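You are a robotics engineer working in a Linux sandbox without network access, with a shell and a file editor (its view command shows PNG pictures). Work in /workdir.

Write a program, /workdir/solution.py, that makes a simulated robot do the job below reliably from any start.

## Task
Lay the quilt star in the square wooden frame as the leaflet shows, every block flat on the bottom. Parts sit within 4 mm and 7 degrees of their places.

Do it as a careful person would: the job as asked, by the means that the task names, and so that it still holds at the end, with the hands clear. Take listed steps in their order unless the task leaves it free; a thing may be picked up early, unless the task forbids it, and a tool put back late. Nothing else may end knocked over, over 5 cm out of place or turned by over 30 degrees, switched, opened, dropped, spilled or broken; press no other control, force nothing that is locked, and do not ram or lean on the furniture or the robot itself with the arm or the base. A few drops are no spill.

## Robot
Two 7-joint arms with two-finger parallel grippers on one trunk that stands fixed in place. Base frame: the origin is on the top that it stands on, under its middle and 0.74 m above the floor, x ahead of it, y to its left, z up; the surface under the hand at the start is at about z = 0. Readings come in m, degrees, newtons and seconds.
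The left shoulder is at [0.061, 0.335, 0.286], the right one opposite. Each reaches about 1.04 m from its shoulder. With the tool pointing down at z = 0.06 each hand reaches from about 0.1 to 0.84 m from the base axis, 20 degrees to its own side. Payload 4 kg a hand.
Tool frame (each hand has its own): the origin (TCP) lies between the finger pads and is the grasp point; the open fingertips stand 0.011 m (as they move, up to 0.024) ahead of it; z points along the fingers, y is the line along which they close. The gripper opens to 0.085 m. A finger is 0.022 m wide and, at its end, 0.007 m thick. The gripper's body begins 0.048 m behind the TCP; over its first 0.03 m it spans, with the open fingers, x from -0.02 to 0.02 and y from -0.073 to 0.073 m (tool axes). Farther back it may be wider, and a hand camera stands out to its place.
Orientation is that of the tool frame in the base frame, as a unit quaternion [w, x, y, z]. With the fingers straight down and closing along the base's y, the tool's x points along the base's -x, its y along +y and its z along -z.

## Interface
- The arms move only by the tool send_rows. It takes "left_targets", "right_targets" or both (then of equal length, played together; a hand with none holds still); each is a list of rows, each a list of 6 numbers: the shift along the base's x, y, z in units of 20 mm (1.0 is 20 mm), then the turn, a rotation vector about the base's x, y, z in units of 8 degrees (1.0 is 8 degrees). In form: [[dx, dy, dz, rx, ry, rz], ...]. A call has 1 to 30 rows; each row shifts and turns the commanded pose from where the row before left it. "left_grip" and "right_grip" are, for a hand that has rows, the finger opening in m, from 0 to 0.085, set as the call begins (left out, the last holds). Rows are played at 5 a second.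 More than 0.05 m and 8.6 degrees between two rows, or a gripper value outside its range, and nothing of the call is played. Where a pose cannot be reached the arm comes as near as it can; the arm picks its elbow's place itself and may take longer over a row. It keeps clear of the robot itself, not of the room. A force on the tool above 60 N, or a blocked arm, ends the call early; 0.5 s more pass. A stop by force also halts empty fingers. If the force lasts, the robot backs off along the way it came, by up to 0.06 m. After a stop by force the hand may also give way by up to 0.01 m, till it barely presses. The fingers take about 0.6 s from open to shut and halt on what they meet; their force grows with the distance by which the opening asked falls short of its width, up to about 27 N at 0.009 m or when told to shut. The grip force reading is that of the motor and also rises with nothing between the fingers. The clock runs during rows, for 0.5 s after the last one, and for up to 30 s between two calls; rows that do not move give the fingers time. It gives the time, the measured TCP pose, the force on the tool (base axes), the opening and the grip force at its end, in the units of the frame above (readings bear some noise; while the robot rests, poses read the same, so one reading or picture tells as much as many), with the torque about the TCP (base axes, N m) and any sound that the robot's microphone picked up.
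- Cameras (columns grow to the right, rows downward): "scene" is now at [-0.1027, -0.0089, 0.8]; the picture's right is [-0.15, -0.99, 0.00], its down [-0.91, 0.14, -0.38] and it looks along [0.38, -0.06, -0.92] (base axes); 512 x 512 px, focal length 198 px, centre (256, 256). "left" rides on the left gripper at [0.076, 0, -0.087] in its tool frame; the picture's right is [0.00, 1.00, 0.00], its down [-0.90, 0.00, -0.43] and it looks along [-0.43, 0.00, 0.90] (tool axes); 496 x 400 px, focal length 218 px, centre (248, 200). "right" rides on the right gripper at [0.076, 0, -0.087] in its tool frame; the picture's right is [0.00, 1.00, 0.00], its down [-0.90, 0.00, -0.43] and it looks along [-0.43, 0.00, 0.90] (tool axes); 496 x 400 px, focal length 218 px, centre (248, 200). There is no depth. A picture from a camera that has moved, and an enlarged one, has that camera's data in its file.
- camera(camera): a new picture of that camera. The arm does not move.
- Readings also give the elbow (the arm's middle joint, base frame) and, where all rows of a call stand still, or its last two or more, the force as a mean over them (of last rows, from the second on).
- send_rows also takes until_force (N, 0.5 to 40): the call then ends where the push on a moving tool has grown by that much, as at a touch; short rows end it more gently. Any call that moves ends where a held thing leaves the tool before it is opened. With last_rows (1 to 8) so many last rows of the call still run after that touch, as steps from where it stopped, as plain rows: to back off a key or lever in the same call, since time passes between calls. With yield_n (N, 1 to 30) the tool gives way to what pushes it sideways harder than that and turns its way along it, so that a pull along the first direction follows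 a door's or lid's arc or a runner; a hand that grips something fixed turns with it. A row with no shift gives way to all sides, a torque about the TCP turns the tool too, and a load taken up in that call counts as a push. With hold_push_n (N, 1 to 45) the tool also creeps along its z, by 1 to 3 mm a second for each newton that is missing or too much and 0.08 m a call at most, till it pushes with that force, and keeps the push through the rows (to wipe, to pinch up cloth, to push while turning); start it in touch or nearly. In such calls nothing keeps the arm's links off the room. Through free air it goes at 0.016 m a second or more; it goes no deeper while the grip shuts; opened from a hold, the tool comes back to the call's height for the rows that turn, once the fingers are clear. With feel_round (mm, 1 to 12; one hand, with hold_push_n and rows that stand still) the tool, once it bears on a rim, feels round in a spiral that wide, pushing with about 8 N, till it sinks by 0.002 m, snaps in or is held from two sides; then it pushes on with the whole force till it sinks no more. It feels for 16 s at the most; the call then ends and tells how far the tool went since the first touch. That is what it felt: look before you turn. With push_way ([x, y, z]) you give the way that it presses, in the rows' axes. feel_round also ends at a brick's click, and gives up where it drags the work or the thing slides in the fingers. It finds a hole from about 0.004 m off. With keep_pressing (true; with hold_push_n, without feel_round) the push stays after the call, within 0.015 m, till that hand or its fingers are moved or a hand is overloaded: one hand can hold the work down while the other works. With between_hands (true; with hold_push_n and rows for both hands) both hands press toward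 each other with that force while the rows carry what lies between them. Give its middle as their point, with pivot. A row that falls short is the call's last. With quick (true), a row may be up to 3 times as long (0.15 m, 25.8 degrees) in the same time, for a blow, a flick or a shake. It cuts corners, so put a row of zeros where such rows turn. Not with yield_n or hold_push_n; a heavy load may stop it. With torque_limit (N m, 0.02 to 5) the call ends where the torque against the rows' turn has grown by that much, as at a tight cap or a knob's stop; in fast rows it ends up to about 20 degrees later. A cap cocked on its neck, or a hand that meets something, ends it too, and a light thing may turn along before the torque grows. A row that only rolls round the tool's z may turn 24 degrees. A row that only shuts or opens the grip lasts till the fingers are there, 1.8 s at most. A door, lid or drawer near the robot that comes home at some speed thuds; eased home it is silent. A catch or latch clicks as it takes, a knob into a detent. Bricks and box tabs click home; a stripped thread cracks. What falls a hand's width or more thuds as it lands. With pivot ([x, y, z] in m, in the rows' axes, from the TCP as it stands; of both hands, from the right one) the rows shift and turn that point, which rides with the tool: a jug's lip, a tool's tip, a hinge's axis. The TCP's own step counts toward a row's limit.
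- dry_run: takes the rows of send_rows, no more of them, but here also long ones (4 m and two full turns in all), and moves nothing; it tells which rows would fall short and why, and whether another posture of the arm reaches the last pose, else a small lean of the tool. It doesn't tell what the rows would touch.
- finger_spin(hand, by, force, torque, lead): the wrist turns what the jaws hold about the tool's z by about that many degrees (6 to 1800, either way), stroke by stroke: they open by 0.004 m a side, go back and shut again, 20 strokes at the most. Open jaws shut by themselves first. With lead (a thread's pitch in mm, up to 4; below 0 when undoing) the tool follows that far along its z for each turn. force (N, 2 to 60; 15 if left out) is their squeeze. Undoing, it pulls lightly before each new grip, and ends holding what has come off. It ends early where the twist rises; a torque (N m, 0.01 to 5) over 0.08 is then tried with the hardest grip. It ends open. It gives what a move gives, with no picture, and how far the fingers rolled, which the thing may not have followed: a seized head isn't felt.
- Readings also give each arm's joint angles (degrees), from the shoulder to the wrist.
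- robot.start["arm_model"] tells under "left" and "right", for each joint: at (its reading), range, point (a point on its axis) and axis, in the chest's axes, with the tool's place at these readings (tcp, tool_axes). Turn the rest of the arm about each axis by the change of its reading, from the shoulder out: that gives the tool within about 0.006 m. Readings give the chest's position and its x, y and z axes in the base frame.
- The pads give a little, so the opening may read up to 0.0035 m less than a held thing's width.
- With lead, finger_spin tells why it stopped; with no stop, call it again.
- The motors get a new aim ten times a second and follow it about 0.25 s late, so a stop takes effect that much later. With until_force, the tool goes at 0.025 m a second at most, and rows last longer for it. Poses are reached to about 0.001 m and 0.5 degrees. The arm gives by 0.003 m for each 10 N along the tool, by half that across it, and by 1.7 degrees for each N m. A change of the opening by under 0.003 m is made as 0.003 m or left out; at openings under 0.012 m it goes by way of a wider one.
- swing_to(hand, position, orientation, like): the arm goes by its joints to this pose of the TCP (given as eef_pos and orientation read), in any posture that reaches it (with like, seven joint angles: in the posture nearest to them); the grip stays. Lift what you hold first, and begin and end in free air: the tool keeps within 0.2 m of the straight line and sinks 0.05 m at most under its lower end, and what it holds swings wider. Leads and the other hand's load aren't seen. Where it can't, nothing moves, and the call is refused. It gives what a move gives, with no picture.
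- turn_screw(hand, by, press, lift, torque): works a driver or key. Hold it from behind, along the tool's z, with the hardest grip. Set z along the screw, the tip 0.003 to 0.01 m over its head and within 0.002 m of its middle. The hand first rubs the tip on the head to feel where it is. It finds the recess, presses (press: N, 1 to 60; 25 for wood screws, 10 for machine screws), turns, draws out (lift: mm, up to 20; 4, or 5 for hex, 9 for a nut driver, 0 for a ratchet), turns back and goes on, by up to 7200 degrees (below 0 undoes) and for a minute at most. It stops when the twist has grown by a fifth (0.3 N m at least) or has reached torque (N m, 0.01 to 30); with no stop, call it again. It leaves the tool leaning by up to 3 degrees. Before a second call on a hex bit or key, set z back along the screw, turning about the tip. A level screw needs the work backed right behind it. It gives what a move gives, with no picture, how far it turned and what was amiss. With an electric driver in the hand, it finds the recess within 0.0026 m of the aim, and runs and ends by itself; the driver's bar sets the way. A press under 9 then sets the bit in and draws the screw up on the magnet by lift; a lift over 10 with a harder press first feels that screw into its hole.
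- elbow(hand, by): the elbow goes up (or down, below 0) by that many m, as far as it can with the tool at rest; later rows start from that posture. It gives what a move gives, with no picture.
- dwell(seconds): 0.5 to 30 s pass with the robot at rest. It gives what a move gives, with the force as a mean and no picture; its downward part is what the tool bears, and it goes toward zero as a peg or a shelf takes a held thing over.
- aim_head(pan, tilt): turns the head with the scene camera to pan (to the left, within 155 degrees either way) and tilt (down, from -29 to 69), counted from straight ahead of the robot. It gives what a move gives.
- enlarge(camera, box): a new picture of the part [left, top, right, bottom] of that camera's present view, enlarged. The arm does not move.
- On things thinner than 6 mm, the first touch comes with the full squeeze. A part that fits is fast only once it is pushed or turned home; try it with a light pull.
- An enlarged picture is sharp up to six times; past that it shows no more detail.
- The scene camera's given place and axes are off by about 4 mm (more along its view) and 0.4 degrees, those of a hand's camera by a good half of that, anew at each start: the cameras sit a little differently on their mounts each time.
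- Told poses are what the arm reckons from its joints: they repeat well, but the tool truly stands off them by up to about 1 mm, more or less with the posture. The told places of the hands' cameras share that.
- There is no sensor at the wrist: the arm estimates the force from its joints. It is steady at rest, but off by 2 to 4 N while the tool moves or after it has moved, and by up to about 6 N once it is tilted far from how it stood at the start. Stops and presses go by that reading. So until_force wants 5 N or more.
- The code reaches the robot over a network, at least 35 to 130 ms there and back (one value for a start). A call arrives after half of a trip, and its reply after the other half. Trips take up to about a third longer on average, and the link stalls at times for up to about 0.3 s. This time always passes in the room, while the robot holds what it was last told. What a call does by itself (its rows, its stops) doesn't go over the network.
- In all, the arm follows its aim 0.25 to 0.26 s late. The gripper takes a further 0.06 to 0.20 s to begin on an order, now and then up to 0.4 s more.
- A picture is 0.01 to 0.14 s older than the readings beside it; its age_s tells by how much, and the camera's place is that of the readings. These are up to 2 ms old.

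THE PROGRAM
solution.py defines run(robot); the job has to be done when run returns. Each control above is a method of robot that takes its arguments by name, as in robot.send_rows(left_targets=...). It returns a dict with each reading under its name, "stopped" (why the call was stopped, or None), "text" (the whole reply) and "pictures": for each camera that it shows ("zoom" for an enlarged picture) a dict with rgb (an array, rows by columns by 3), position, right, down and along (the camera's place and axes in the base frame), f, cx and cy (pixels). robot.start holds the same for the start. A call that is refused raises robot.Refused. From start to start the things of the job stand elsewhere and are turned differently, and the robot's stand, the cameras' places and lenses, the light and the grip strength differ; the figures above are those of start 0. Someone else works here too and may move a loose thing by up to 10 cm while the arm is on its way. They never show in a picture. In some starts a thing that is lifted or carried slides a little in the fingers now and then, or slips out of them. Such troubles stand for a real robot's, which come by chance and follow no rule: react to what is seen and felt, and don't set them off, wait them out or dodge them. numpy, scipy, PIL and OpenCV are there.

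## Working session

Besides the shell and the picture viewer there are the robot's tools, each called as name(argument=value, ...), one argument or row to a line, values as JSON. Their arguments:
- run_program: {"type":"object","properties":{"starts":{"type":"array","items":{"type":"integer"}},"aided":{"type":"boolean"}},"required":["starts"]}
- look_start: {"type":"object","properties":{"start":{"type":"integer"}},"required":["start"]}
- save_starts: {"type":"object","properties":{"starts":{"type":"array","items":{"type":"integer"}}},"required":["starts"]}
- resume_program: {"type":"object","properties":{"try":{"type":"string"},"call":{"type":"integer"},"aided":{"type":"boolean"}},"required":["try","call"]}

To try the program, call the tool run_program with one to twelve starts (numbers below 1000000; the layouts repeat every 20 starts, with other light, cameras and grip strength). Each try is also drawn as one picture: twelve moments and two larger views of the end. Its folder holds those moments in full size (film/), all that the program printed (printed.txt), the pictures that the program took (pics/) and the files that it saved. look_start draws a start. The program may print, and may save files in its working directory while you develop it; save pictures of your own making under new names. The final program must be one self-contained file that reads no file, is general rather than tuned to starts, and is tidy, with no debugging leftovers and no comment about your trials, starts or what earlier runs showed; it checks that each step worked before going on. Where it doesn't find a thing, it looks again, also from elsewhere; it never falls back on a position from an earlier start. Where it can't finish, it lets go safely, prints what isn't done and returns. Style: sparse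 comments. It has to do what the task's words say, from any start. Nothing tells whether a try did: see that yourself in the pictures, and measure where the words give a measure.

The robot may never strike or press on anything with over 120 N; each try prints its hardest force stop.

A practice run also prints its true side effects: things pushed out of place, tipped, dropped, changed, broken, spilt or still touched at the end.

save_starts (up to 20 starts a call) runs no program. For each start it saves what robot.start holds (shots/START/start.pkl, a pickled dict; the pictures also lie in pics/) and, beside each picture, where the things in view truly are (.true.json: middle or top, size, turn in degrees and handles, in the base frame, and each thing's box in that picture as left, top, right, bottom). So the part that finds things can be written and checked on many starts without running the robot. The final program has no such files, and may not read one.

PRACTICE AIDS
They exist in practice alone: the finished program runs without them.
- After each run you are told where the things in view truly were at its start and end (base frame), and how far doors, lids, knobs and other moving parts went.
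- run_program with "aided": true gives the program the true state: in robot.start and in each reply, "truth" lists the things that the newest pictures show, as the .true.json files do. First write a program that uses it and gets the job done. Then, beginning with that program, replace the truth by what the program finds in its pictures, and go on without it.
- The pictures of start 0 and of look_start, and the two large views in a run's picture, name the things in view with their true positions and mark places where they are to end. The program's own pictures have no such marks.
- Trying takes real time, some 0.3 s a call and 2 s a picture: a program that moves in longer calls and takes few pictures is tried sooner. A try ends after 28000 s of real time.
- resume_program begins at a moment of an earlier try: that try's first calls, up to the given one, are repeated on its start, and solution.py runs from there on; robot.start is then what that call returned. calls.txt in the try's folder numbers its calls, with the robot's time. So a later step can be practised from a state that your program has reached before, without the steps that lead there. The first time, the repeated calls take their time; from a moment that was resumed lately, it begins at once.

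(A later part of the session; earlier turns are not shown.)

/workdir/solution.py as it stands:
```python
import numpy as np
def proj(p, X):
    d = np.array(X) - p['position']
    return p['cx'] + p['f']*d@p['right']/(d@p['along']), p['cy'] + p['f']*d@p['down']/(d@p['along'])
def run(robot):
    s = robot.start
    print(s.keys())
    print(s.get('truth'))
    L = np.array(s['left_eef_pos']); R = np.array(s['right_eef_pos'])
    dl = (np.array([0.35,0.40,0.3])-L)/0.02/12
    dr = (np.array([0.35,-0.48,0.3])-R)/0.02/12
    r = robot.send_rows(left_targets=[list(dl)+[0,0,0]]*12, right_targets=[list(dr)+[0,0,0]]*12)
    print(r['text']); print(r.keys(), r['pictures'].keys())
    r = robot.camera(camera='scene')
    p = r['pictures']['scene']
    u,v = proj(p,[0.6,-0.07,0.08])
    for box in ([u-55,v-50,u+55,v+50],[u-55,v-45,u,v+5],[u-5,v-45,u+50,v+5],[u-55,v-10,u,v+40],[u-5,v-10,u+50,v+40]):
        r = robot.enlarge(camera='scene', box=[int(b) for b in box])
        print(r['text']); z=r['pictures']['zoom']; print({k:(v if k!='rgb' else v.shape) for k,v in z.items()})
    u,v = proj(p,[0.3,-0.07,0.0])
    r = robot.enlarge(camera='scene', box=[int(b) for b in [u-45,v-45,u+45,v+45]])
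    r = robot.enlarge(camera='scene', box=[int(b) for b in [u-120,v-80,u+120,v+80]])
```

View /workdir/runs/003_start1/film.png

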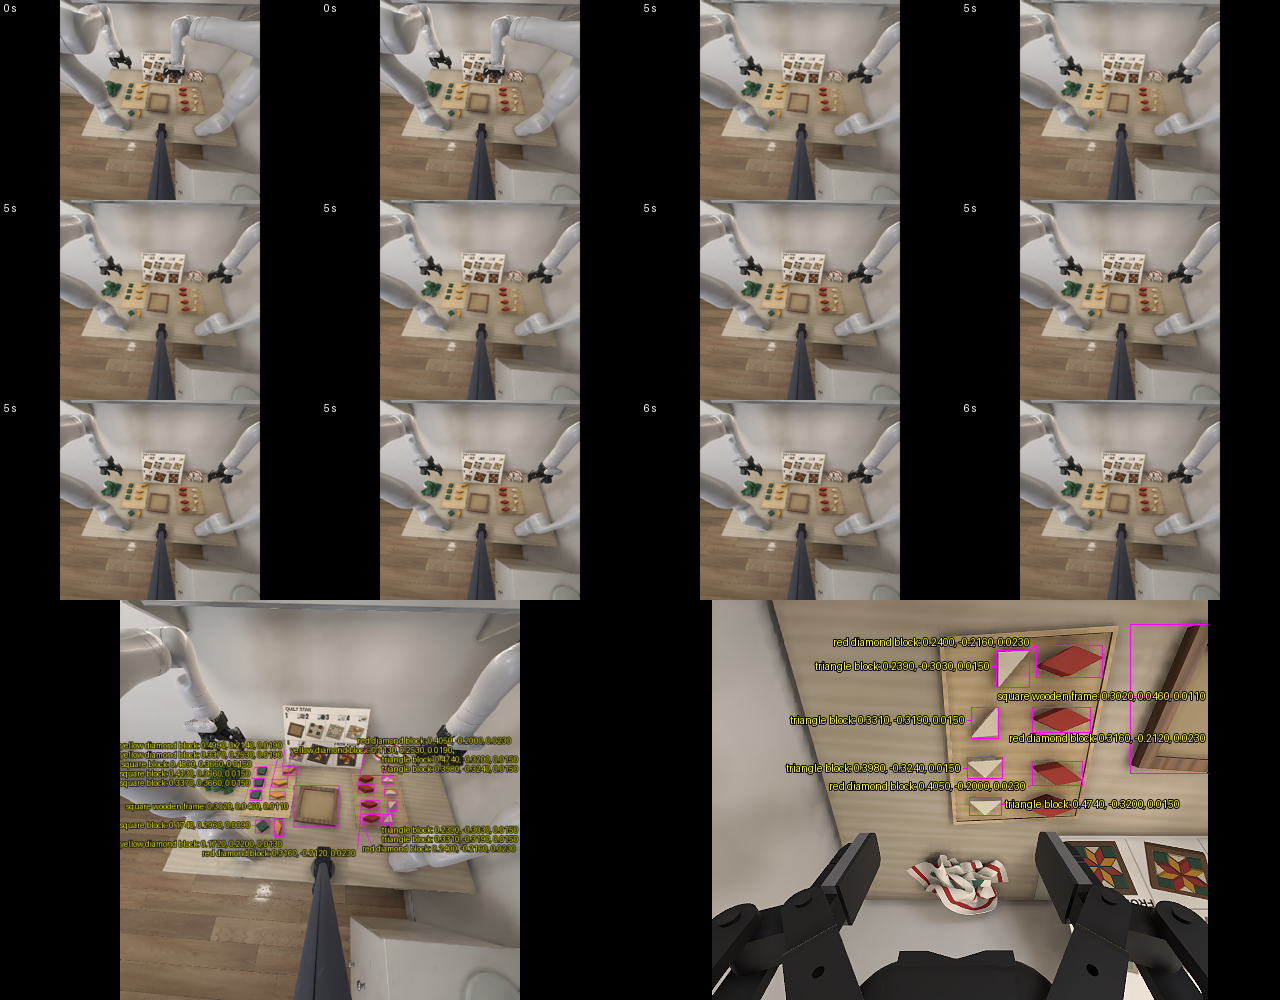

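```bash
cd /workdir; python3 -c "
from PIL import Image
W=Image.new('RGB',(1536,1024))
for j,n in enumerate([5,6,4,7,8,9]): W.paste(Image.open(f'runs/003_start1/pics/00{n}_zoom.png'),((j%3)*512,(j//3)*512))
W.save('dev/a.png')
"
```

```text
(no output)
```

View /workdir/dev/a.png

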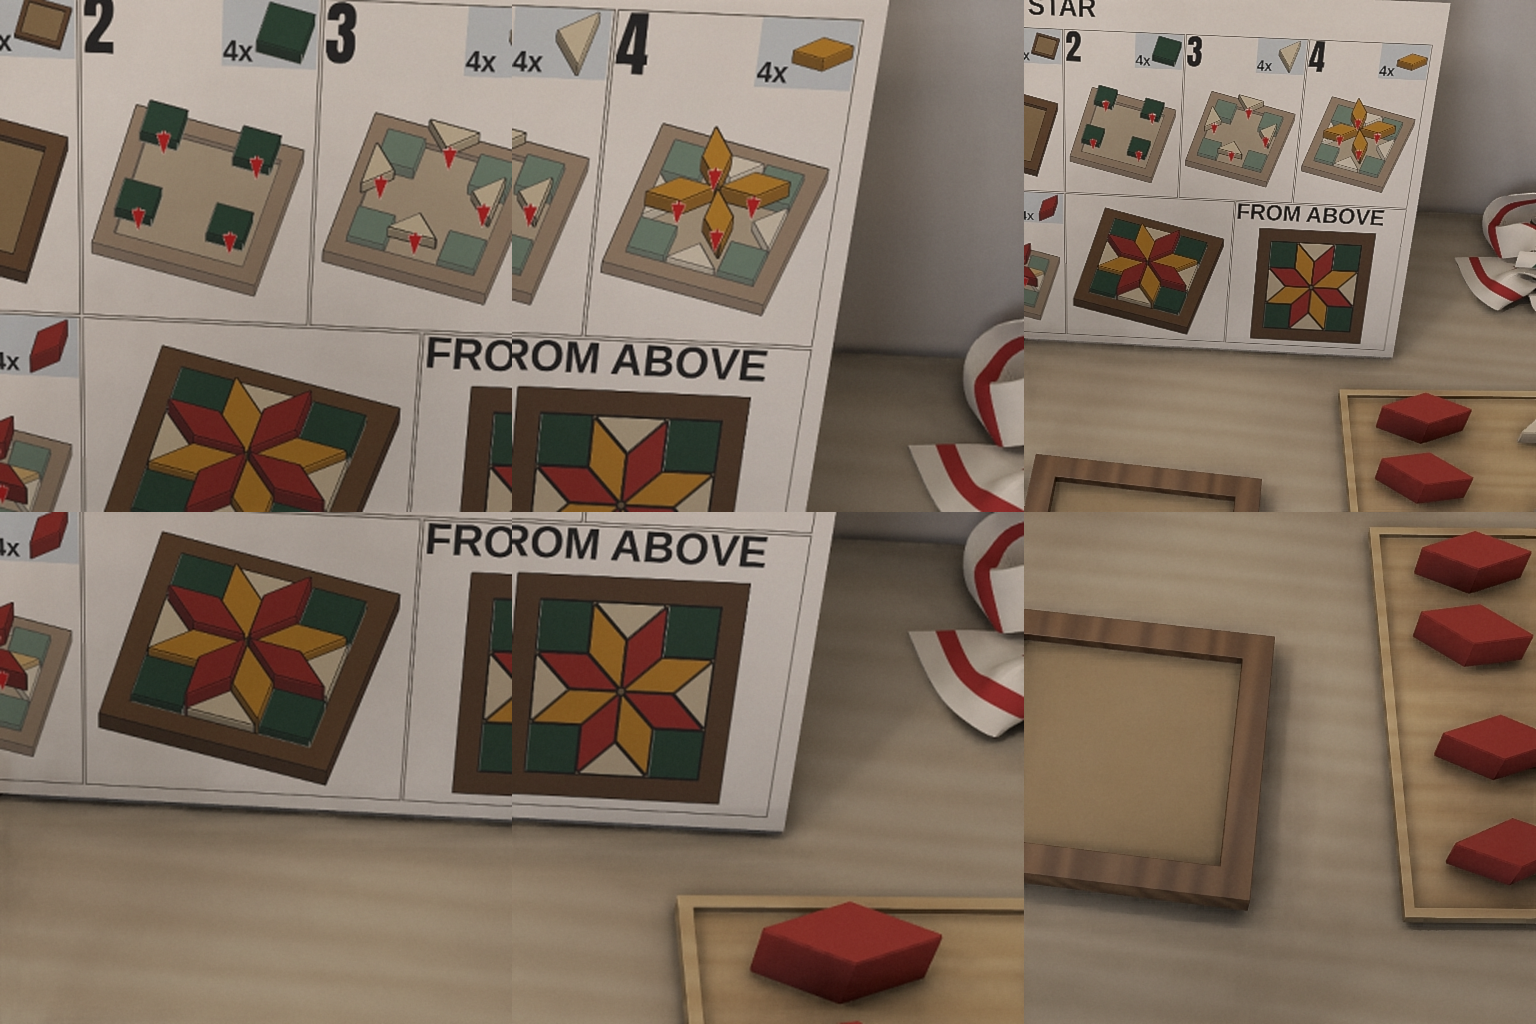

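View /workdir/runs/003_start1/pics/010_zoom.png

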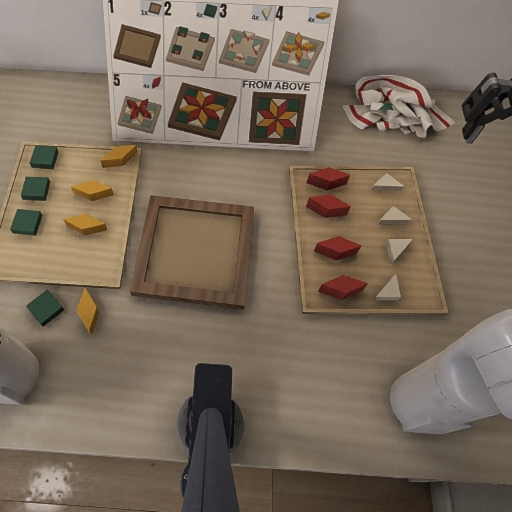

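```bash
cd /workdir; cat > dev/stats.py <<'EOF'
import json,pickle,numpy as np
for i in range(20):
    d=pickle.load(open(f'shots/{i}/start.pkl','rb'))
    T={}
    for c in ('scene','left','right'):
        for t in json.load(open(f'shots/{i}/pics/000_{c}.true.json'))['things']:
            T[(t['name'],tuple(t['centre']))]=t
    T=list(T.values())
    fr=[t for t in T if 'frame' in t['name']][0]
    print(i,len(T),'frame',fr['centre'][:2],(fr['yaw']+45)%90-45,fr['size'],fr['foot_top_z'],'chest',d['chest position'],'f',d['pictures']['scene']['f'],d['pictures']['left']['f'],d['pictures']['right']['f'], d['pictures']['left']['rgb'].shape, d['pictures']['scene']['position'], d['head pan, tilt'])
    print('   sh',d['arm_model']['left']['point'][1],d['arm_model']['right']['point'][1], 'J',d['left_joint angles'],d['right_joint angles'], d['left_elbow'], d['right_elbow'])
    s=''
    for t in T:
        if t is fr: continue
        x,y=t['centre'][:2]
        dl=np.hypot(x-.061,y-.335); dr=np.hypot(x-.061,y+.335)
        own=dl if t['name'][0] in 'sy' else dr
        if own<0.26 : s+=f" {t['name'][:3]}({x:.2f},{y:.2f} z{t['foot_top_z'][0]} L{dl:.2f} R{dr:.2f})"
    print('   ',s)
    print('   ',{(t['name'][:3],tuple(t['size'])) for t in T})
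EOF
python3 dev/stats.py
```

```text
0 16 frame [0.336, -0.088] 21.0 [0.2, 0.2, 0.022] [0.0, 0.022] chest [0.0, 0.0, 0.2859] f 197.7 218.4 218.4 (400, 496, 3) [-0.1027 -0.0089  0.8   ] [-8.8, 67.5]
   sh [0.0612, 0.3352, 0.0] [0.0645, -0.327, 0.0] J [13.1, 25.3, -27.9, 85.1, 12.1, 72.6, 137.7] [123.6, -32.1, 76.0, 101.4, 31.2, 87.7, 128.6] [0.234, 0.296, 0.668] [0.1891, -0.507, 0.6449]
     squ(0.21,0.27 z0.006 L0.17 R0.62) squ(0.29,0.27 z0.006 L0.24 R0.64) tri(0.20,-0.42 z0.006 L0.77 R0.16) tri(0.27,-0.44 z0.006 L0.80 R0.23) yel(0.08,0.08 z0.0 L0.26 R0.42) red(0.20,-0.31 z0.006 L0.66 R0.14) red(0.28,-0.33 z0.006 L0.70 R0.22)
    {('squ', (0.045, 0.045, 0.017)), ('yel', (0.079, 0.035, 0.025)), ('tri', (0.06, 0.032, 0.017)), ('red', (0.079, 0.035, 0.033)), ('squ', (0.2, 0.2, 0.022))}
1 16 frame [0.302, 0.046] -4.0 [0.2, 0.2, 0.022] [0.0, 0.022] chest [-0.0001, 0.0, 0.2859] f 226.9 218.4 218.4 (400, 496, 3) [-0.095   0.0044  0.8063] [3.9, 61.8]
   sh [0.0641, 0.3335, 0.0] [0.063, -0.3345, 0.0] J [49.7, 14.1, 62.3, 95.8, -12.8, 77.7, -165.3] [33.5, 15.3, -9.4, 89.8, 2.6, 75.1, 136.7] [0.1371, 0.2531, 0.692] [0.1549, -0.274, 0.692]
     squ(0.17,0.30 z0.0 L0.12 R0.64) tri(0.24,-0.30 z0.006 L0.66 R0.18) yel(0.17,0.22 z0.0 L0.16 R0.57) red(0.24,-0.22 z0.006 L0.58 R0.21)
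    {('squ', (0.045, 0.045, 0.017)), ('yel', (0.079, 0.035, 0.025)), ('tri', (0.06, 0.032, 0.017)), ('red', (0.079, 0.035, 0.033)), ('squ', (0.2, 0.2, 0.022))}
2 16 frame [0.328, -0.173] 5.0 [0.2, 0.2, 0.022] [0.0, 0.022] chest [0.0, -0.0, 0.2857] f 214.5 218.4 218.4 (400, 496, 3) [-0.105  -0.0121  0.7988] [-12.4, 68.8]
   sh [0.0621, 0.335, 0.0] [0.0603, -0.3354, 0.0] J [22.8, 27.5, -19.8, 79.4, 9.3, 74.7, 137.0] [2.9, 20.5, 40.9, 86.2, -13.6, 78.5, -141.1] [0.24, 0.2611, 0.66] [0.2122, -0.3291, 0.679]
     tri(0.24,-0.52 z0.006 L0.87 R0.25) yel(0.12,0.18 z0.0 L0.16 R0.52) red(0.23,-0.40 z0.006 L0.75 R0.18) red(0.31,-0.39 z0.006 L0.77 R0.25)
    {('squ', (0.045, 0.045, 0.017)), ('yel', (0.079, 0.035, 0.025)), ('tri', (0.06, 0.032, 0.017)), ('red', (0.079, 0.035, 0.033)), ('squ', (0.2, 0.2, 0.022))}
3 16 frame [0.418, -0.064] 3.0 [0.2, 0.2, 0.022] [0.0, 0.022] chest [0.0002, -0.0002, 0.2859] f 201.4 218.4 218.4 (400, 496, 3) [-0.0996 -0.0147  0.8035] [-13.7, 64.3]
   sh [0.0614, 0.3352, 0.0] [0.0573, -0.3347, 0.0] J [15.5, 8.7, -23.4, 91.0, 3.5, 81.1, 141.0] [-29.7, 34.4, -67.9, 89.4, 32.3, 78.2, 138.6] [0.1198, 0.3191, 0.7024] [0.258, -0.4541, 0.636]
     squ(0.17,0.20 z0.0 L0.17 R0.55) squ(0.26,0.29 z0.006 L0.20 R0.65) tri(0.23,-0.42 z0.006 L0.77 R0.18) yel(0.12,0.08 z0.0 L0.26 R0.42) red(0.26,-0.28 z0.006 L0.65 R0.20)
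    {('squ', (0.045, 0.045, 0.017)), ('yel', (0.079, 0.035, 0.025)), ('tri', (0.06, 0.032, 0.017)), ('red', (0.079, 0.035, 0.033)), ('squ', (0.2, 0.2, 0.022))}
4 16 frame [0.378, 0.016] 2.0 [0.2, 0.2, 0.022] [0.0, 0.022] chest [-0.0001, -0.0, 0.2857] f 206.4 218.4 218.4 (400, 496, 3) [-0.1026 -0.0043  0.7997] [-4.2, 67.8]
   sh [0.056, 0.3336, 0.0] [0.06, -0.3354, 0.0] J [-47.5, 33.7, -99.7, 95.8, 33.1, 90.5, 126.3] [0.2, 22.8, -37.7, 92.3, 14.5, 69.9, 139.2] [0.205, 0.5071, 0.6392] [0.22, -0.3359, 0.6752]
     squ(0.19,0.26 z0.0 L0.16 R0.60) tri(0.21,-0.28 z0.006 L0.64 R0.16) tri(0.29,-0.32 z0.006 L0.70 R0.23) yel(0.17,0.34 z0.0 L0.11 R0.68) red(0.24,-0.19 z0.006 L0.56 R0.23)
    {('squ', (0.045, 0.045, 0.017)), ('yel', (0.079, 0.035, 0.025)), ('tri', (0.06, 0.032, 0.017)), ('red', (0.079, 0.035, 0.033)), ('squ', (0.2, 0.2, 0.022))}
5 16 frame [0.345, 0.028] -15.0 [0.2, 0.2, 0.022] [0.0, 0.022] chest [-0.0001, 0.0, 0.2859] f 203.5 218.4 218.4 (400, 496, 3) [-0.1037 -0.0034  0.7988] [-3.4, 68.8]
   sh [0.0566, 0.3342, 0.0] [0.0612, -0.3352, 0.0] J [-39.3, 34.5, -77.2, 91.0, 33.9, 82.0, 139.4] [12.8, 26.2, -29.8, 84.2, 13.3, 73.0, 136.1] [0.234, 0.4858, 0.6358] [0.2401, -0.295, 0.6648]
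     squ(0.26,0.37 z0.006 L0.20 R0.73) tri(0.23,-0.31 z0.006 L0.67 R0.17) tri(0.31,-0.32 z0.006 L0.70 R0.25) yel(0.17,0.24 z0.0 L0.14 R0.59) red(0.24,-0.20 z0.006 L0.56 R0.23)
    {('squ', (0.045, 0.045, 0.017)), ('yel', (0.079, 0.035, 0.025)), ('tri', (0.06, 0.032, 0.017)), ('red', (0.079, 0.035, 0.033)), ('squ', (0.2, 0.2, 0.022))}
6 16 frame [0.391, 0.021] -17.0 [0.2, 0.2, 0.022] [0.0, 0.022] chest [0.0001, 0.0001, 0.2858] f 259.1 218.4 218.4 (400, 496, 3) [-0.093   0.001   0.8081] [0.8, 60.2]
   sh [0.0645, 0.3271, 0.0] [0.062, -0.335, 0.0] J [123.2, -42.4, 77.6, 96.1, 41.2, 93.6, 133.6] [22.1, 11.6, -19.3, 89.8, 3.9, 79.2, 138.2] [0.221, 0.558, 0.6009] [0.1392, -0.304, 0.6978]
     squ(0.26,0.37 z0.006 L0.20 R0.73) tri(0.22,-0.37 z0.006 L0.72 R0.16) tri(0.29,-0.34 z0.006 L0.71 R0.23) yel(0.17,0.34 z0.0 L0.11 R0.68) red(0.24,-0.23 z0.006 L0.60 R0.20)
    {('squ', (0.045, 0.045, 0.017)), ('yel', (0.079, 0.035, 0.025)), ('tri', (0.06, 0.032, 0.017)), ('red', (0.079, 0.035, 0.033)), ('squ', (0.2, 0.2, 0.022))}
7 16 frame [0.336, -0.102] 3.0 [0.2, 0.2, 0.022] [0.0, 0.022] chest [-0.0001, -0.0001, 0.2858] f 246.1 218.4 218.4 (400, 496, 3) [-0.1053 -0.014   0.7988] [-14.3, 68.8]
   sh [0.0619, 0.335, 0.0] [0.0593, -0.3353, 0.0] J [20.3, 11.3, -21.5, 86.4, 4.2, 83.1, 137.9] [-7.0, 6.4, -24.8, 96.1, 2.8, 78.1, 161.7] [0.137, 0.3081, 0.6992] [0.1031, -0.3411, 0.704]
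     squ(0.12,0.21 z0.0 L0.14 R0.55) squ(0.30,0.27 z0.006 L0.24 R0.65) tri(0.19,-0.46 z0.006 L0.81 R0.18) tri(0.26,-0.43 z0.006 L0.79 R0.22) yel(0.21,0.15 z0.006 L0.24 R0.51) red(0.17,-0.38 z0.006 L0.72 R0.12) red(0.25,-0.34 z0.006 L0.70 R0.19)
    {('squ', (0.045, 0.045, 0.017)), ('yel', (0.079, 0.035, 0.025)), ('tri', (0.06, 0.032, 0.017)), ('red', (0.079, 0.035, 0.033)), ('squ', (0.2, 0.2, 0.022))}
8 16 frame [0.414, -0.022] 2.0 [0.2, 0.2, 0.022] [0.0, 0.022] chest [0.0, -0.0001, 0.2858] f 230.9 218.4 218.4 (400, 496, 3) [-0.0951 -0.004   0.806 ] [-3.5, 61.9]
   sh [0.06, 0.3354, 0.0] [0.0601, -0.3354, 0.0] J [-0.4, 18.7, -32.3, 96.2, 10.7, 68.2, 145.4] [0.7, 20.7, -36.1, 89.3, 12.4, 74.1, 141.4] [0.192, 0.3369, 0.6849] [0.205, -0.3349, 0.6809]
     squ(0.26,0.32 z0.006 L0.20 R0.68) tri(0.24,-0.34 z0.006 L0.70 R0.18) yel(0.17,0.20 z0.0 L0.18 R0.54) red(0.24,-0.24 z0.006 L0.60 R0.20)
    {('squ', (0.045, 0.045, 0.017)), ('yel', (0.079, 0.035, 0.025)), ('tri', (0.06, 0.032, 0.017)), ('red', (0.079, 0.035, 0.033)), ('squ', (0.2, 0.2, 0.022))}
9 16 frame [0.417, -0.052] 7.0 [0.2, 0.2, 0.022] [0.0, 0.022] chest [-0.0, 0.0001, 0.2858] f 229.4 218.4 218.4 (400, 496, 3) [-0.0983 -0.0027  0.8032] [-2.5, 64.6]
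   sh [0.0592, 0.3353, 0.0] [0.0594, -0.3353, 0.0] J [-8.3, 19.3, -41.9, 96.2, 13.6, 69.8, 143.1] [-5.9, 20.9, -41.0, 96.3, 14.7, 68.3, 141.3] [0.1919, 0.356, 0.6839] [0.2051, -0.352, 0.6799]
     tri(0.24,-0.42 z0.006 L0.78 R0.20) yel(0.16,0.28 z0.0 L0.12 R0.62) red(0.23,-0.30 z0.006 L0.66 R0.17) red(0.31,-0.33 z0.006 L0.71 R0.25)
    {('squ', (0.045, 0.045, 0.017)), ('yel', (0.079, 0.035, 0.025)), ('tri', (0.06, 0.032, 0.017)), ('red', (0.079, 0.035, 0.033)), ('squ', (0.2, 0.2, 0.022))}
10 16 frame [0.362, 0.013] 15.0 [0.2, 0.2, 0.022] [0.0, 0.022] chest [0.0001, 0.0001, 0.2859] f 243.8 218.4 218.4 (400, 496, 3) [-0.0991  0.001   0.8025] [0.9, 65.2]
   sh [0.0563, 0.3339, 0.0] [0.0601, -0.3354, 0.0] J [-43.2, 27.2, -87.2, 96.1, 27.4, 83.2, 132.8] [0.7, 20.6, -37.6, 85.6, 12.7, 78.1, 140.9] [0.1881, 0.4661, 0.663] [0.2051, -0.3351, 0.681]
     squ(0.17,0.36 z0.0 L0.11 R0.70) tri(0.23,-0.33 z0.006 L0.69 R0.17) tri(0.30,-0.31 z0.006 L0.69 R0.24) yel(0.15,0.18 z0.0 L0.18 R0.53) red(0.24,-0.21 z0.006 L0.57 R0.21)
    {('squ', (0.045, 0.045, 0.017)), ('yel', (0.079, 0.035, 0.025)), ('tri', (0.06, 0.032, 0.017)), ('red', (0.079, 0.035, 0.033)), ('squ', (0.2, 0.2, 0.022))}
11 16 frame [0.408, 0.002] 0.0 [0.2, 0.2, 0.022] [0.0, 0.022] chest [0.0001, 0.0001, 0.2858] f 261.0 218.4 218.4 (400, 496, 3) [-0.0947  0.0023  0.8063] [2.1, 61.6]
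   sh [0.0628, 0.3346, 0.0] [0.0618, -0.3351, 0.0] J [31.2, 36.7, 68.9, 86.6, -34.5, 80.3, -140.3] [19.2, 26.3, -21.9, 83.1, 10.0, 72.4, 137.9] [0.2841, 0.2051, 0.62] [0.2361, -0.2751, 0.6639]
     squ(0.18,0.37 z0.0 L0.12 R0.71) tri(0.23,-0.34 z0.006 L0.70 R0.17) tri(0.29,-0.29 z0.006 L0.66 R0.23) yel(0.24,0.34 z0.006 L0.18 R0.70) red(0.23,-0.20 z0.006 L0.56 R0.22)
    {('squ', (0.045, 0.045, 0.017)), ('yel', (0.079, 0.035, 0.025)), ('tri', (0.06, 0.032, 0.017)), ('red', (0.079, 0.035, 0.033)), ('squ', (0.2, 0.2, 0.022))}
12 16 frame [0.428, -0.033] -2.0 [0.2, 0.2, 0.022] [0.0, 0.022] chest [-0.0002, -0.0001, 0.2859] f 210.9 218.4 218.4 (400, 496, 3) [-0.0881 -0.0132  0.8147] [-10.4, 54.8]
   sh [0.0588, 0.3352, 0.0] [0.0589, -0.3353, 0.0] J [-12.8, 30.9, -48.2, 82.9, 23.2, 76.5, 143.3] [-12.2, 20.5, -46.2, 98.8, 15.9, 67.4, 141.6] [0.265, 0.384, 0.6489] [0.1978, -0.3667, 0.682]
     squ(0.14,0.13 z0.0 L0.22 R0.47) squ(0.30,0.32 z0.006 L0.24 R0.70) tri(0.25,-0.43 z0.006 L0.79 R0.21) yel(0.26,0.20 z0.006 L0.24 R0.57) red(0.23,-0.28 z0.006 L0.64 R0.18) red(0.30,-0.27 z0.006 L0.65 R0.25)
    {('squ', (0.045, 0.045, 0.017)), ('yel', (0.079, 0.035, 0.025)), ('tri', (0.06, 0.032, 0.017)), ('red', (0.079, 0.035, 0.033)), ('squ', (0.2, 0.2, 0.022))}
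13 16 frame [0.418, 0.045] -4.0 [0.2, 0.2, 0.022] [0.0, 0.022] chest [0.0001, -0.0002, 0.2858] f 264.9 218.4 218.4 (400, 496, 3) [-0.1004 -0.0009  0.8013] [-0.8, 66.3]
   sh [0.0566, 0.3342, 0.0] [0.063, -0.3344, 0.0] J [-39.1, 32.9, -72.4, 94.4, 32.1, 76.6, 141.5] [34.4, 16.7, -10.1, 88.3, 3.2, 75.2, 135.1] [0.2271, 0.479, 0.6421] [0.162, -0.2669, 0.6889]
     squ(0.11,0.18 z0.0 L0.16 R0.52) tri(0.27,-0.37 z0.006 L0.74 R0.21) yel(0.17,0.33 z0.0 L0.11 R0.68) red(0.23,-0.23 z0.006 L0.59 R0.20) red(0.30,-0.24 z0.006 L0.62 R0.26)
    {('squ', (0.045, 0.045, 0.017)), ('yel', (0.079, 0.035, 0.025)), ('tri', (0.06, 0.032, 0.017)), ('red', (0.079, 0.035, 0.033)), ('squ', (0.2, 0.2, 0.022))}
14 16 frame [0.363, -0.014] 7.0 [0.2, 0.2, 0.022] [0.0, 0.022] chest [0.0001, 0.0001, 0.2859] f 203.7 218.4 218.4 (400, 496, 3) [-0.0996 -0.0097  0.8027] [-9.1, 65.0]
   sh [0.0586, 0.3352, 0.0] [0.06, -0.3354, 0.0] J [-14.8, 28.2, -44.5, 87.5, 20.2, 72.7, 147.5] [0.5, 20.8, -36.1, 90.8, 12.6, 72.5, 141.5] [0.2461, 0.3868, 0.6591] [0.2058, -0.3352, 0.68]
     squ(0.23,0.23 z0.006 L0.19 R0.59) squ(0.29,0.32 z0.006 L0.23 R0.69) tri(0.21,-0.36 z0.006 L0.71 R0.15) tri(0.29,-0.36 z0.006 L0.73 R0.23) yel(0.14,0.13 z0.0 L0.22 R0.47) red(0.20,-0.24 z0.006 L0.60 R0.17) red(0.28,-0.24 z0.006 L0.62 R0.24)
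    {('squ', (0.045, 0.045, 0.017)), ('yel', (0.079, 0.035, 0.025)), ('tri', (0.06, 0.032, 0.017)), ('red', (0.079, 0.035, 0.033)), ('squ', (0.2, 0.2, 0.022))}
15 16 frame [0.409, -0.039] -8.0 [0.2, 0.2, 0.022] [0.0, 0.022] chest [0.0, 0.0001, 0.2858] f 214.0 218.4 218.4 (400, 496, 3) [-0.0959 -0.0077  0.8056] [-6.8, 62.3]
   sh [0.0599, 0.3354, 0.0] [0.06, -0.3354, 0.0] J [-1.2, 10.4, -23.9, 95.6, 4.4, 74.9, 156.5] [0.5, 22.3, -36.7, 93.0, 14.1, 69.4, 139.9] [0.133, 0.3372, 0.6999] [0.2159, -0.335, 0.6771]
     squ(0.26,0.18 z0.006 L0.25 R0.55) tri(0.23,-0.41 z0.006 L0.76 R0.19) tri(0.30,-0.38 z0.006 L0.75 R0.24) yel(0.17,0.31 z0.0 L0.11 R0.65) red(0.24,-0.25 z0.006 L0.61 R0.20)
    {('squ', (0.045, 0.045, 0.017)), ('yel', (0.079, 0.035, 0.025)), ('tri', (0.06, 0.032, 0.017)), ('red', (0.079, 0.035, 0.033)), ('squ', (0.2, 0.2, 0.022))}
16 16 frame [0.405, 0.039] 11.0 [0.2, 0.2, 0.022] [0.0, 0.022] chest [0.0001, 0.0001, 0.2859] f 260.4 218.4 218.4 (400, 496, 3) [-0.0919  0.0035  0.8092] [2.9, 59.2]
   sh [0.0646, 0.3273, 0.0] [0.0621, -0.335, 0.0] J [120.1, -34.6, 70.5, 102.5, 32.5, 90.5, 126.9] [22.6, 11.8, -19.3, 87.7, 3.9, 81.2, 137.8] [0.186, 0.5269, 0.636] [0.14, -0.3031, 0.698]
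     squ(0.17,0.35 z0.0 L0.11 R0.70) tri(0.26,-0.32 z0.006 L0.68 R0.20) yel(0.25,0.32 z0.006 L0.19 R0.68) red(0.25,-0.18 z0.006 L0.55 R0.25)
    {('squ', (0.045, 0.045, 0.017)), ('yel', (0.079, 0.035, 0.025)), ('tri', (0.06, 0.032, 0.017)), ('red', (0.079, 0.035, 0.033)), ('squ', (0.2, 0.2, 0.022))}
17 16 frame [0.389, 0.077] 0.0 [0.2, 0.2, 0.022] [0.0, 0.022] chest [-0.0, -0.0001, 0.2858] f 196.3 218.4 218.4 (400, 496, 3) [-0.0975  0.0011  0.8037] [1.1, 64.0]
   sh [0.0608, 0.3353, 0.0] [0.062, -0.335, 0.0] J [9.1, 15.9, 32.8, 94.3, -9.0, 72.4, -154.5] [22.2, 28.7, -21.2, 81.0, 10.6, 72.2, 135.7] [0.1781, 0.3181, 0.69] [0.247, -0.2599, 0.6559]
     squ(0.13,0.23 z0.0 L0.12 R0.57) tri(0.23,-0.26 z0.006 L0.61 R0.19) tri(0.30,-0.27 z0.006 L0.65 R0.25) yel(0.26,0.30 z0.006 L0.20 R0.67) red(0.23,-0.15 z0.006 L0.51 R0.26)
    {('squ', (0.045, 0.045, 0.017)), ('yel', (0.079, 0.035, 0.025)), ('tri', (0.06, 0.032, 0.017)), ('red', (0.079, 0.035, 0.033)), ('squ', (0.2, 0.2, 0.022))}
18 16 frame [0.309, 0.008] 3.0 [0.2, 0.2, 0.022] [0.0, 0.022] chest [0.0001, 0.0002, 0.2858] f 216.5 218.4 218.4 (400, 496, 3) [-0.097  -0.001   0.8042] [-0.9, 63.6]
   sh [0.0634, 0.3342, 0.0] [0.0613, -0.3352, 0.0] J [39.0, 33.8, 71.4, 91.2, -32.3, 78.7, -143.8] [13.6, 10.1, -27.0, 91.2, 4.7, 79.8, 139.0] [0.252, 0.187, 0.6319] [0.1308, -0.3191, 0.701]
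     squ(0.15,0.18 z0.0 L0.18 R0.52) tri(0.22,-0.32 z0.006 L0.68 R0.16) tri(0.29,-0.30 z0.006 L0.68 R0.23) yel(0.19,0.29 z0.0 L0.14 R0.64) red(0.23,-0.21 z0.006 L0.57 R0.21)
    {('squ', (0.045, 0.045, 0.017)), ('yel', (0.079, 0.035, 0.025)), ('tri', (0.06, 0.032, 0.017)), ('red', (0.079, 0.035, 0.033)), ('squ', (0.2, 0.2, 0.022))}
19 16 frame [0.328, 0.044] 5.0 [0.2, 0.2, 0.022] [0.0, 0.022] chest [0.0002, -0.0, 0.2859] f 212.8 218.4 218.4 (400, 496, 3) [-0.094   0.0075  0.8075] [6.6, 60.7]
   sh [0.0582, 0.3351, 0.0] [0.0633, -0.3343, 0.0] J [-20.0, 3.8, -34.1, 97.5, 2.3, 79.3, 165.5] [37.7, 16.8, -6.2, 87.3, 1.8, 75.9, 136.0] [0.0808, 0.3439, 0.7059] [0.1591, -0.2599, 0.6891]
     squ(0.26,0.42 z0.006 L0.22 R0.78) tri(0.25,-0.31 z0.006 L0.67 R0.19) yel(0.17,0.30 z0.0 L0.11 R0.64) red(0.25,-0.19 z0.006 L0.56 R0.24)
    {('squ', (0.045, 0.045, 0.017)), ('yel', (0.079, 0.035, 0.025)), ('tri', (0.06, 0.032, 0.017)), ('red', (0.079, 0.035, 0.033)), ('squ', (0.2, 0.2, 0.022))}
```

```bash
cd /workdir; cat > dev/base.py <<'EOF'
import numpy as np
from scipy.spatial.transform import Rotation as Rot

def q2R(q):
    return Rot.from_quat([q[1], q[2], q[3], q[0]]).as_matrix()
def R2q(R):
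    x, y, z, w = Rot.from_matrix(R).as_quat()
    return [float(w), float(x), float(y), float(z)]
def down(yaw, lean=0.0):
    return Rot.from_euler('z', yaw, degrees=True).as_matrix() @ np.diag([-1., 1, -1]) @ Rot.from_euler('y', lean, degrees=True).as_matrix()
def proj(p, X):
    d = np.array(X) - p['position']
    return p['cx'] + p['f']*d@p['right']/(d@p['along']), p['cy'] + p['f']*d@p['down']/(d@p['along'])
def short(r, h):
    keep = [l for l in r['text'].split('\n') if not l.startswith(('chest','head','right' if h=='left' else 'left'))]
    return ' | '.join(keep)
class H:
    def __init__(s, robot, h):
        s.robot, s.h = robot, h
        s.sync(robot.start)
    def sync(s, r):
        s.p = np.array(r[s.h+'_eef_pos']); s.R = q2R(r[s.h+'_orientation'])
    def rows(s, p, R, step=0.03, n=None):
        d = np.array(p)-s.p; w = Rot.from_matrix(R@s.R.T).as_rotvec(degrees=True)
        n = n or max(1, int(np.ceil(max(np.linalg.norm(d)/step, np.linalg.norm(w)/8))))
        return [[float(v) for v in list(d/n/0.02)+list(w/n/8)]]*n
    def go(s, p, R=None, grip=None, step=0.03, n=None, say=True, **kw):
        R = s.R if R is None else R
        a = {s.h+'_targets': s.rows(p, R, step, n)}
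        if grip is not None: a[s.h+'_grip'] = grip
        r = s.robot.send_rows(**a, **kw)
        if r['stopped']: s.sync(r)
        else: s.p, s.R = np.array(p, float), R
        if say: print('GO', np.round(p,4), short(r, s.h))
        return r
    def swing(s, p, R, **kw):
        r = s.robot.swing_to(hand=s.h, position=[float(v) for v in p], orientation=R2q(R), **kw)
        s.sync(r); print('SWING', np.round(p,4), short(r, s.h))
        return r
    def zoom(s, X, half):
        p = s.robot.camera(camera=s.h)['pictures'][s.h]
        u, v = proj(p, X)
        return s.robot.enlarge(camera=s.h, box=[int(u-half), int(v-half), int(u+half), int(v+half)])
EOF
cat dev/base.py > solution.py; cat >> solution.py <<'EOF'
def run(robot):
    L = H(robot,'left'); R = H(robot,'right')
    print(robot.dry_run(right_targets=R.rows([0.45,-0.3,0.3],down(0)))['text'])
    print(robot.dry_run(right_targets=R.rows([0.2,-0.42,0.03],down(0)))['text'])
    r=robot.dry_run(left_targets=L.rows([0.174,0.296,0.03],down(0))); print(r)
    R.swing([0.48,-0.3,0.3],down(0),like=[0,25,0,85,0,70,180])
    L.swing([0.34,0.046,0.15],down(-4))
    L.zoom([0.302,0.046,0.02],120)
    L.zoom([0.302-0.085,0.046+0.09,0.02],41)
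    L.go([0.302,0.046,0.07])
    for g in (0.085,0.07,0.06,0.045,0.032,0.02,0.0):
        L.go([0.302,0.046,0.045],grip=g,n=6,say=False)
        r=L.go([0.302,0.046,0.01],n=30,until_force=5)
        r=robot.dwell(seconds=0.6); print('   dwell',short(r,'left'))
    L.go([0.302,0.046,0.06],n=4)
    L.go([0.302-0.09,0.046+0.006,0.06],n=6)
    L.go([0.302-0.09,0.046+0.006,0.03],n=30,until_force=5)
    r=robot.dwell(seconds=0.6); print('   dwell',short(r,'left'))
    L.go([0.302-0.09,0.046+0.006,0.07],n=4)
    L.go([0.16,0.046,0.07],n=4)
    L.go([0.16,0.046,0.035],n=4)
    L.go([0.16,0.046,0.01],n=30,until_force=5)
    r=robot.dwell(seconds=0.6); print('   dwell',short(r,'left'))
    L.go([0.16,0.046,0.12],n=4,grip=0.085)
    L.go([0.40,0.253,0.12],down(0))
    L.go([0.40,0.253,0.08],down(0))
    L.zoom([0.337,0.253,0.02],80)
    L.go([0.40,0.366,0.08],down(0))
    L.zoom([0.337,0.366,0.02],80)
    L.go([0.413,0.366,0.05],down(0))
    L.zoom([0.413,0.366,0.02],80)
    R.go([0.46,-0.324,0.08])
    R.zoom([0.398,-0.324,0.02],80)
    R.go([0.47,-0.2,0.09])
    R.zoom([0.405,-0.2,0.03],80)
    R.go([0.47,-0.2,0.2])
EOF
```

```text
(no output)
```

run_program(
  starts=[1],
  aided=true,
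)

```text
start 1: the program crashed; ended at 18 s after 9 calls; force stops 0; side effects: none; picture: runs/004_start1/film.png
truly, at the start (base frame, m): square wooden frame middle [0.302, 0.046, 0.011], turned 176.0 degrees; square block middle [0.174, 0.296, 0.009], turned -133.0 degrees; square block middle [0.337, 0.366, 0.015], turned -93.0 degrees; square block middle [0.413, 0.366, 0.015], turned -89.0 degrees; square block middle [0.489, 0.366, 0.015], turned -92.0 degrees; triangle block middle [0.239, -0.303, 0.015], turned 139.0 degrees; triangle block middle [0.331, -0.319, 0.015], turned -40.0 degrees; triangle block middle [0.398, -0.324, 0.015], turned -86.0 degrees; triangle block middle [0.474, -0.32, 0.015], turned -89.0 degrees; yellow diamond block middle [0.172, 0.22, 0.013], turned -165.0 degrees; yellow diamond block middle [0.337, 0.253, 0.019], turned -93.0 degrees; yellow diamond block middle [0.413, 0.253, 0.019], turned -89.0 degrees; yellow diamond block middle [0.499, 0.214, 0.019], turned -56.0 degrees; red diamond block middle [0.24, -0.216, 0.023], turned -85.0 degrees; red diamond block middle [0.316, -0.212, 0.023], turned -90.0 degrees; red diamond block middle [0.405, -0.2, 0.023], turned 80.0 degrees
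truly, at the end (base frame, m): square wooden frame middle [0.302, 0.046, 0.011], turned 176.0 degrees; square block middle [0.174, 0.296, 0.009], turned -133.0 degrees; square block middle [0.337, 0.366, 0.015], turned -93.0 degrees; square block middle [0.413, 0.366, 0.015], turned -89.0 degrees; square block middle [0.489, 0.366, 0.015], turned -92.0 degrees; triangle block middle [0.239, -0.303, 0.015], turned 139.0 degrees; triangle block middle [0.331, -0.319, 0.015], turned -40.0 degrees; triangle block middle [0.398, -0.324, 0.015], turned -86.0 degrees; triangle block middle [0.474, -0.32, 0.015], turned -89.0 degrees; yellow diamond block middle [0.172, 0.22, 0.013], turned -165.0 degrees; yellow diamond block middle [0.337, 0.253, 0.019], turned -93.0 degrees; yellow diamond block middle [0.413, 0.253, 0.019], turned -89.0 degrees; yellow diamond block middle [0.499, 0.214, 0.019], turned -56.0 degrees; red diamond block middle [0.24, -0.216, 0.023], turned -85.0 degrees; red diamond block middle [0.316, -0.212, 0.023], turned -90.0 degrees; red diamond block middle [0.405, -0.2, 0.023], turned 80.0 degrees
0, 'foot_top_z': [0.0, 0.025]}, {'name': 'yellow diamond block', 'centre': [0.337, 0.253, 0.019], 'size': [0.079, 0.035, 0.025], 'yaw': -93.0, 'tilt': 0, 'foot_top_z': [0.006, 0.031]}, {'name': 'yellow diamond block', 'centre': [0.413, 0.253, 0.019], 'size': [0.079, 0.035, 0.025], 'yaw': -89.0, 'tilt': 0, 'foot_top_z': [0.006, 0.031]}, {'name': 'yellow diamond block', 'centre': [0.499, 0.214, 0.019], 'size': [0.079, 0.035, 0.025], 'yaw': -56.0, 'tilt': 0, 'foot_top_z': [0.006, 0.031]}, {'name': 'red diamond block', 'centre': [0.24, -0.216, 0.023], 'size': [0.079, 0.035, 0.033], 'yaw': -85.0, 'tilt': 0, 'foot_top_z': [0.006, 0.039]}, {'name': 'red diamond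 block', 'centre': [0.316, -0.212, 0.023], 'size': [0.079, 0.035, 0.033], 'yaw': -90.0, 'tilt': 0, 'foot_top_z': [0.006, 0.039]}, {'name': 'red diamond block', 'centre': [0.405, -0.2, 0.023], 'size': [0.079, 0.035, 0.033], 'yaw': 80.0, 'tilt': 0, 'foot_top_z': [0.006, 0.039]}], 'pictures': {}}
SWING [ 0.48 -0.3   0.3 ] t: 3.0 | right_eef_pos: [0.48, -0.3004, 0.3003] | right_orientation: [0.0, 0.0, 1.0, 0.001] | right_ft_force: [0.7, 1.3, -1.3] | right_moment: [-0.33, 0.09, 0.04] | right_finger_gap: 0.0851 | right_gripper_force: 0.1 | right_joint angles: [-1.8, 16.5, -7.5, 88.4, 2.1, 75.3, 174.0] | right_elbow: [0.179, -0.339, 0.6889]
SWING [0.34  0.046 0.15 ] t: 17.1 | left_eef_pos: [0.3397, 0.0456, 0.1498] | left_orientation: [0.002, 0.037, 0.999, 0.001] | left_ft_force: [0.8, -0.6, -1.0] | left_moment: [-0.05, 0.28, 0.13] | left_finger_gap: 0.0851 | left_gripper_force: 0.1 | left_joint angles: [4.9, 38.9, -62.6, 107.8, 40.7, 59.2, 99.1] | left_elbow: [0.32, 0.317, 0.6171]
Traceback (most recent call last):
  File "solution.py", line 52, in run
    L.zoom([0.302-0.085,0.046+0.09,0.02],41)
    ~~~~~~^^^^^^^^^^^^^^^^^^^^^^^^^^^^^^^^^^
  File "solution.py", line 43, in zoom
    return s.robot.enlarge(camera=s.h, box=[int(u-half), int(v-half), int(u+half), int(v+half)])
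           ~~~~~~~~~~~~~~~^^^^^^^^^^^^^^^^^^^^^^^^^^^^^^^^^^^^^^^^^^^^^^^^^^^^^^^^^^^^^^^^^^^^^^
Refused: -20 is not a number from 0 to 400
```

```bash
cd /workdir; D=$(ls -d runs/* | tail -1); echo $D; cat $D/printed.txt | sed 's/left_//g; s/right_//g; s/joints allow a turn about the tool.s z of/allow/' | cut -c1-900; ls $D/pics
```

```text
runs/004_start1
every row is in reach
right hand would fall short: row 12, 13, 14, 15, 16, 17 (row 12: joint 4 at its end (1 is at the shoulder); short by 0.007 m and 0.0 degrees; no clear posture reaches the last pose from here; it does with the tool turned by [0.0, 15.0, 0.0] degrees about the base axes)
{'stopped': None, 'text': 'left hand would fall short: row 9, 10, 11, 12, 13 (row 9: joint 4, 7 at its end (1 is at the shoulder); short by 0.009 m and 0.0 degrees; no clear posture reaches the last pose from here; it does with the tool turned by [-21.0, 21.0, 0.0] degrees about the base axes)', 'left hand would fall short': 'row 9, 10, 11, 12, 13 (row 9: joint 4, 7 at its end (1 is at the shoulder); short by 0.009 m and 0.0 degrees; no clear posture reaches the last pose from here; it does with the tool turned by [-21.0, 21.0, 0.0] degrees about the base axes)', 'truth': [{'name': 'square wooden frame', 'centre': [0.302, 0.046, 0.011], 'size': [0.2, 0.2, 0.022], 'yaw': 176.0, 'tilt': 0, 'foot_top_z': [0.0, 0.022]}, {'name': 'square block', 'centre': [0.174, 0.296, 0.009], 'size': [0.045, 0.045, 0.017], 'yaw': -133.0, 'tilt': 0, 'foot_top_z': [0.0, 0.017]}, {'name': 'square block', 'cent
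SWING [ 0.48 -0.3   0.3 ] t: 3.0 | eef_pos: [0.48, -0.3004, 0.3003] | orientation: [0.0, 0.0, 1.0, 0.001] | ft_force: [0.7, 1.3, -1.3] | moment: [-0.33, 0.09, 0.04] | finger_gap: 0.0851 | gripper_force: 0.1 | joint angles: [-1.8, 16.5, -7.5, 88.4, 2.1, 75.3, 174.0] | elbow: [0.179, -0.339, 0.6889]
SWING [0.34  0.046 0.15 ] t: 17.1 | eef_pos: [0.3397, 0.0456, 0.1498] | orientation: [0.002, 0.037, 0.999, 0.001] | ft_force: [0.8, -0.6, -1.0] | moment: [-0.05, 0.28, 0.13] | finger_gap: 0.0851 | gripper_force: 0.1 | joint angles: [4.9, 38.9, -62.6, 107.8, 40.7, 59.2, 99.1] | elbow: [0.32, 0.317, 0.6171]
Traceback (most recent call last):
  File "solution.py", line 52, in run
    L.zoom([0.302-0.085,0.046+0.09,0.02],41)
    ~~~~~~^^^^^^^^^^^^^^^^^^^^^^^^^^^^^^^^^^
  File "solution.py", line 43, in zoom
    return s.robot.enlarge(camera=s.h, box=[int(u-half), int(v-half), int(u+half), int(v+half)])
           ~~~~~~~~~~~~~~~^^^^^^^^^^^^^^^^^^^^^^^^^^^^^^^^^^^^^^^^^^^^^^^^^^^^^^^^^^^^^^^^^^^^^^
Refused: -20 is not a number from 0 to 400
000_left.json
000_left.png
000_right.json
000_right.png
000_scene.json
000_scene.png
007_left.json
007_left.png
008_zoom.json
008_zoom.png
009_left.json
009_left.png
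```

```bash
cd /workdir; python3 - <<'EOF'
for f in ('dev/base.py','solution.py'):
    s=open(f).read()
    s=s.replace("        u, v = proj(p, X)\n","        u, v = proj(p, X)\n        u = min(max(u,half),496-half); v = min(max(v,half),400-half)\n")
    s=s.replace("print(r)\n","print(r['text'])\n")
    open(f,'w').write(s)
EOF
cat > dev/show.sh <<'EOF'
D=${1:-$(ls -d /workdir/runs/* | tail -1)}; echo $D; cat $D/printed.txt | sed 's/left_//g; s/right_//g; s/joints allow a turn about the tool.s z of/allow/' | cut -c1-900
EOF
```

```text
(no output)
```

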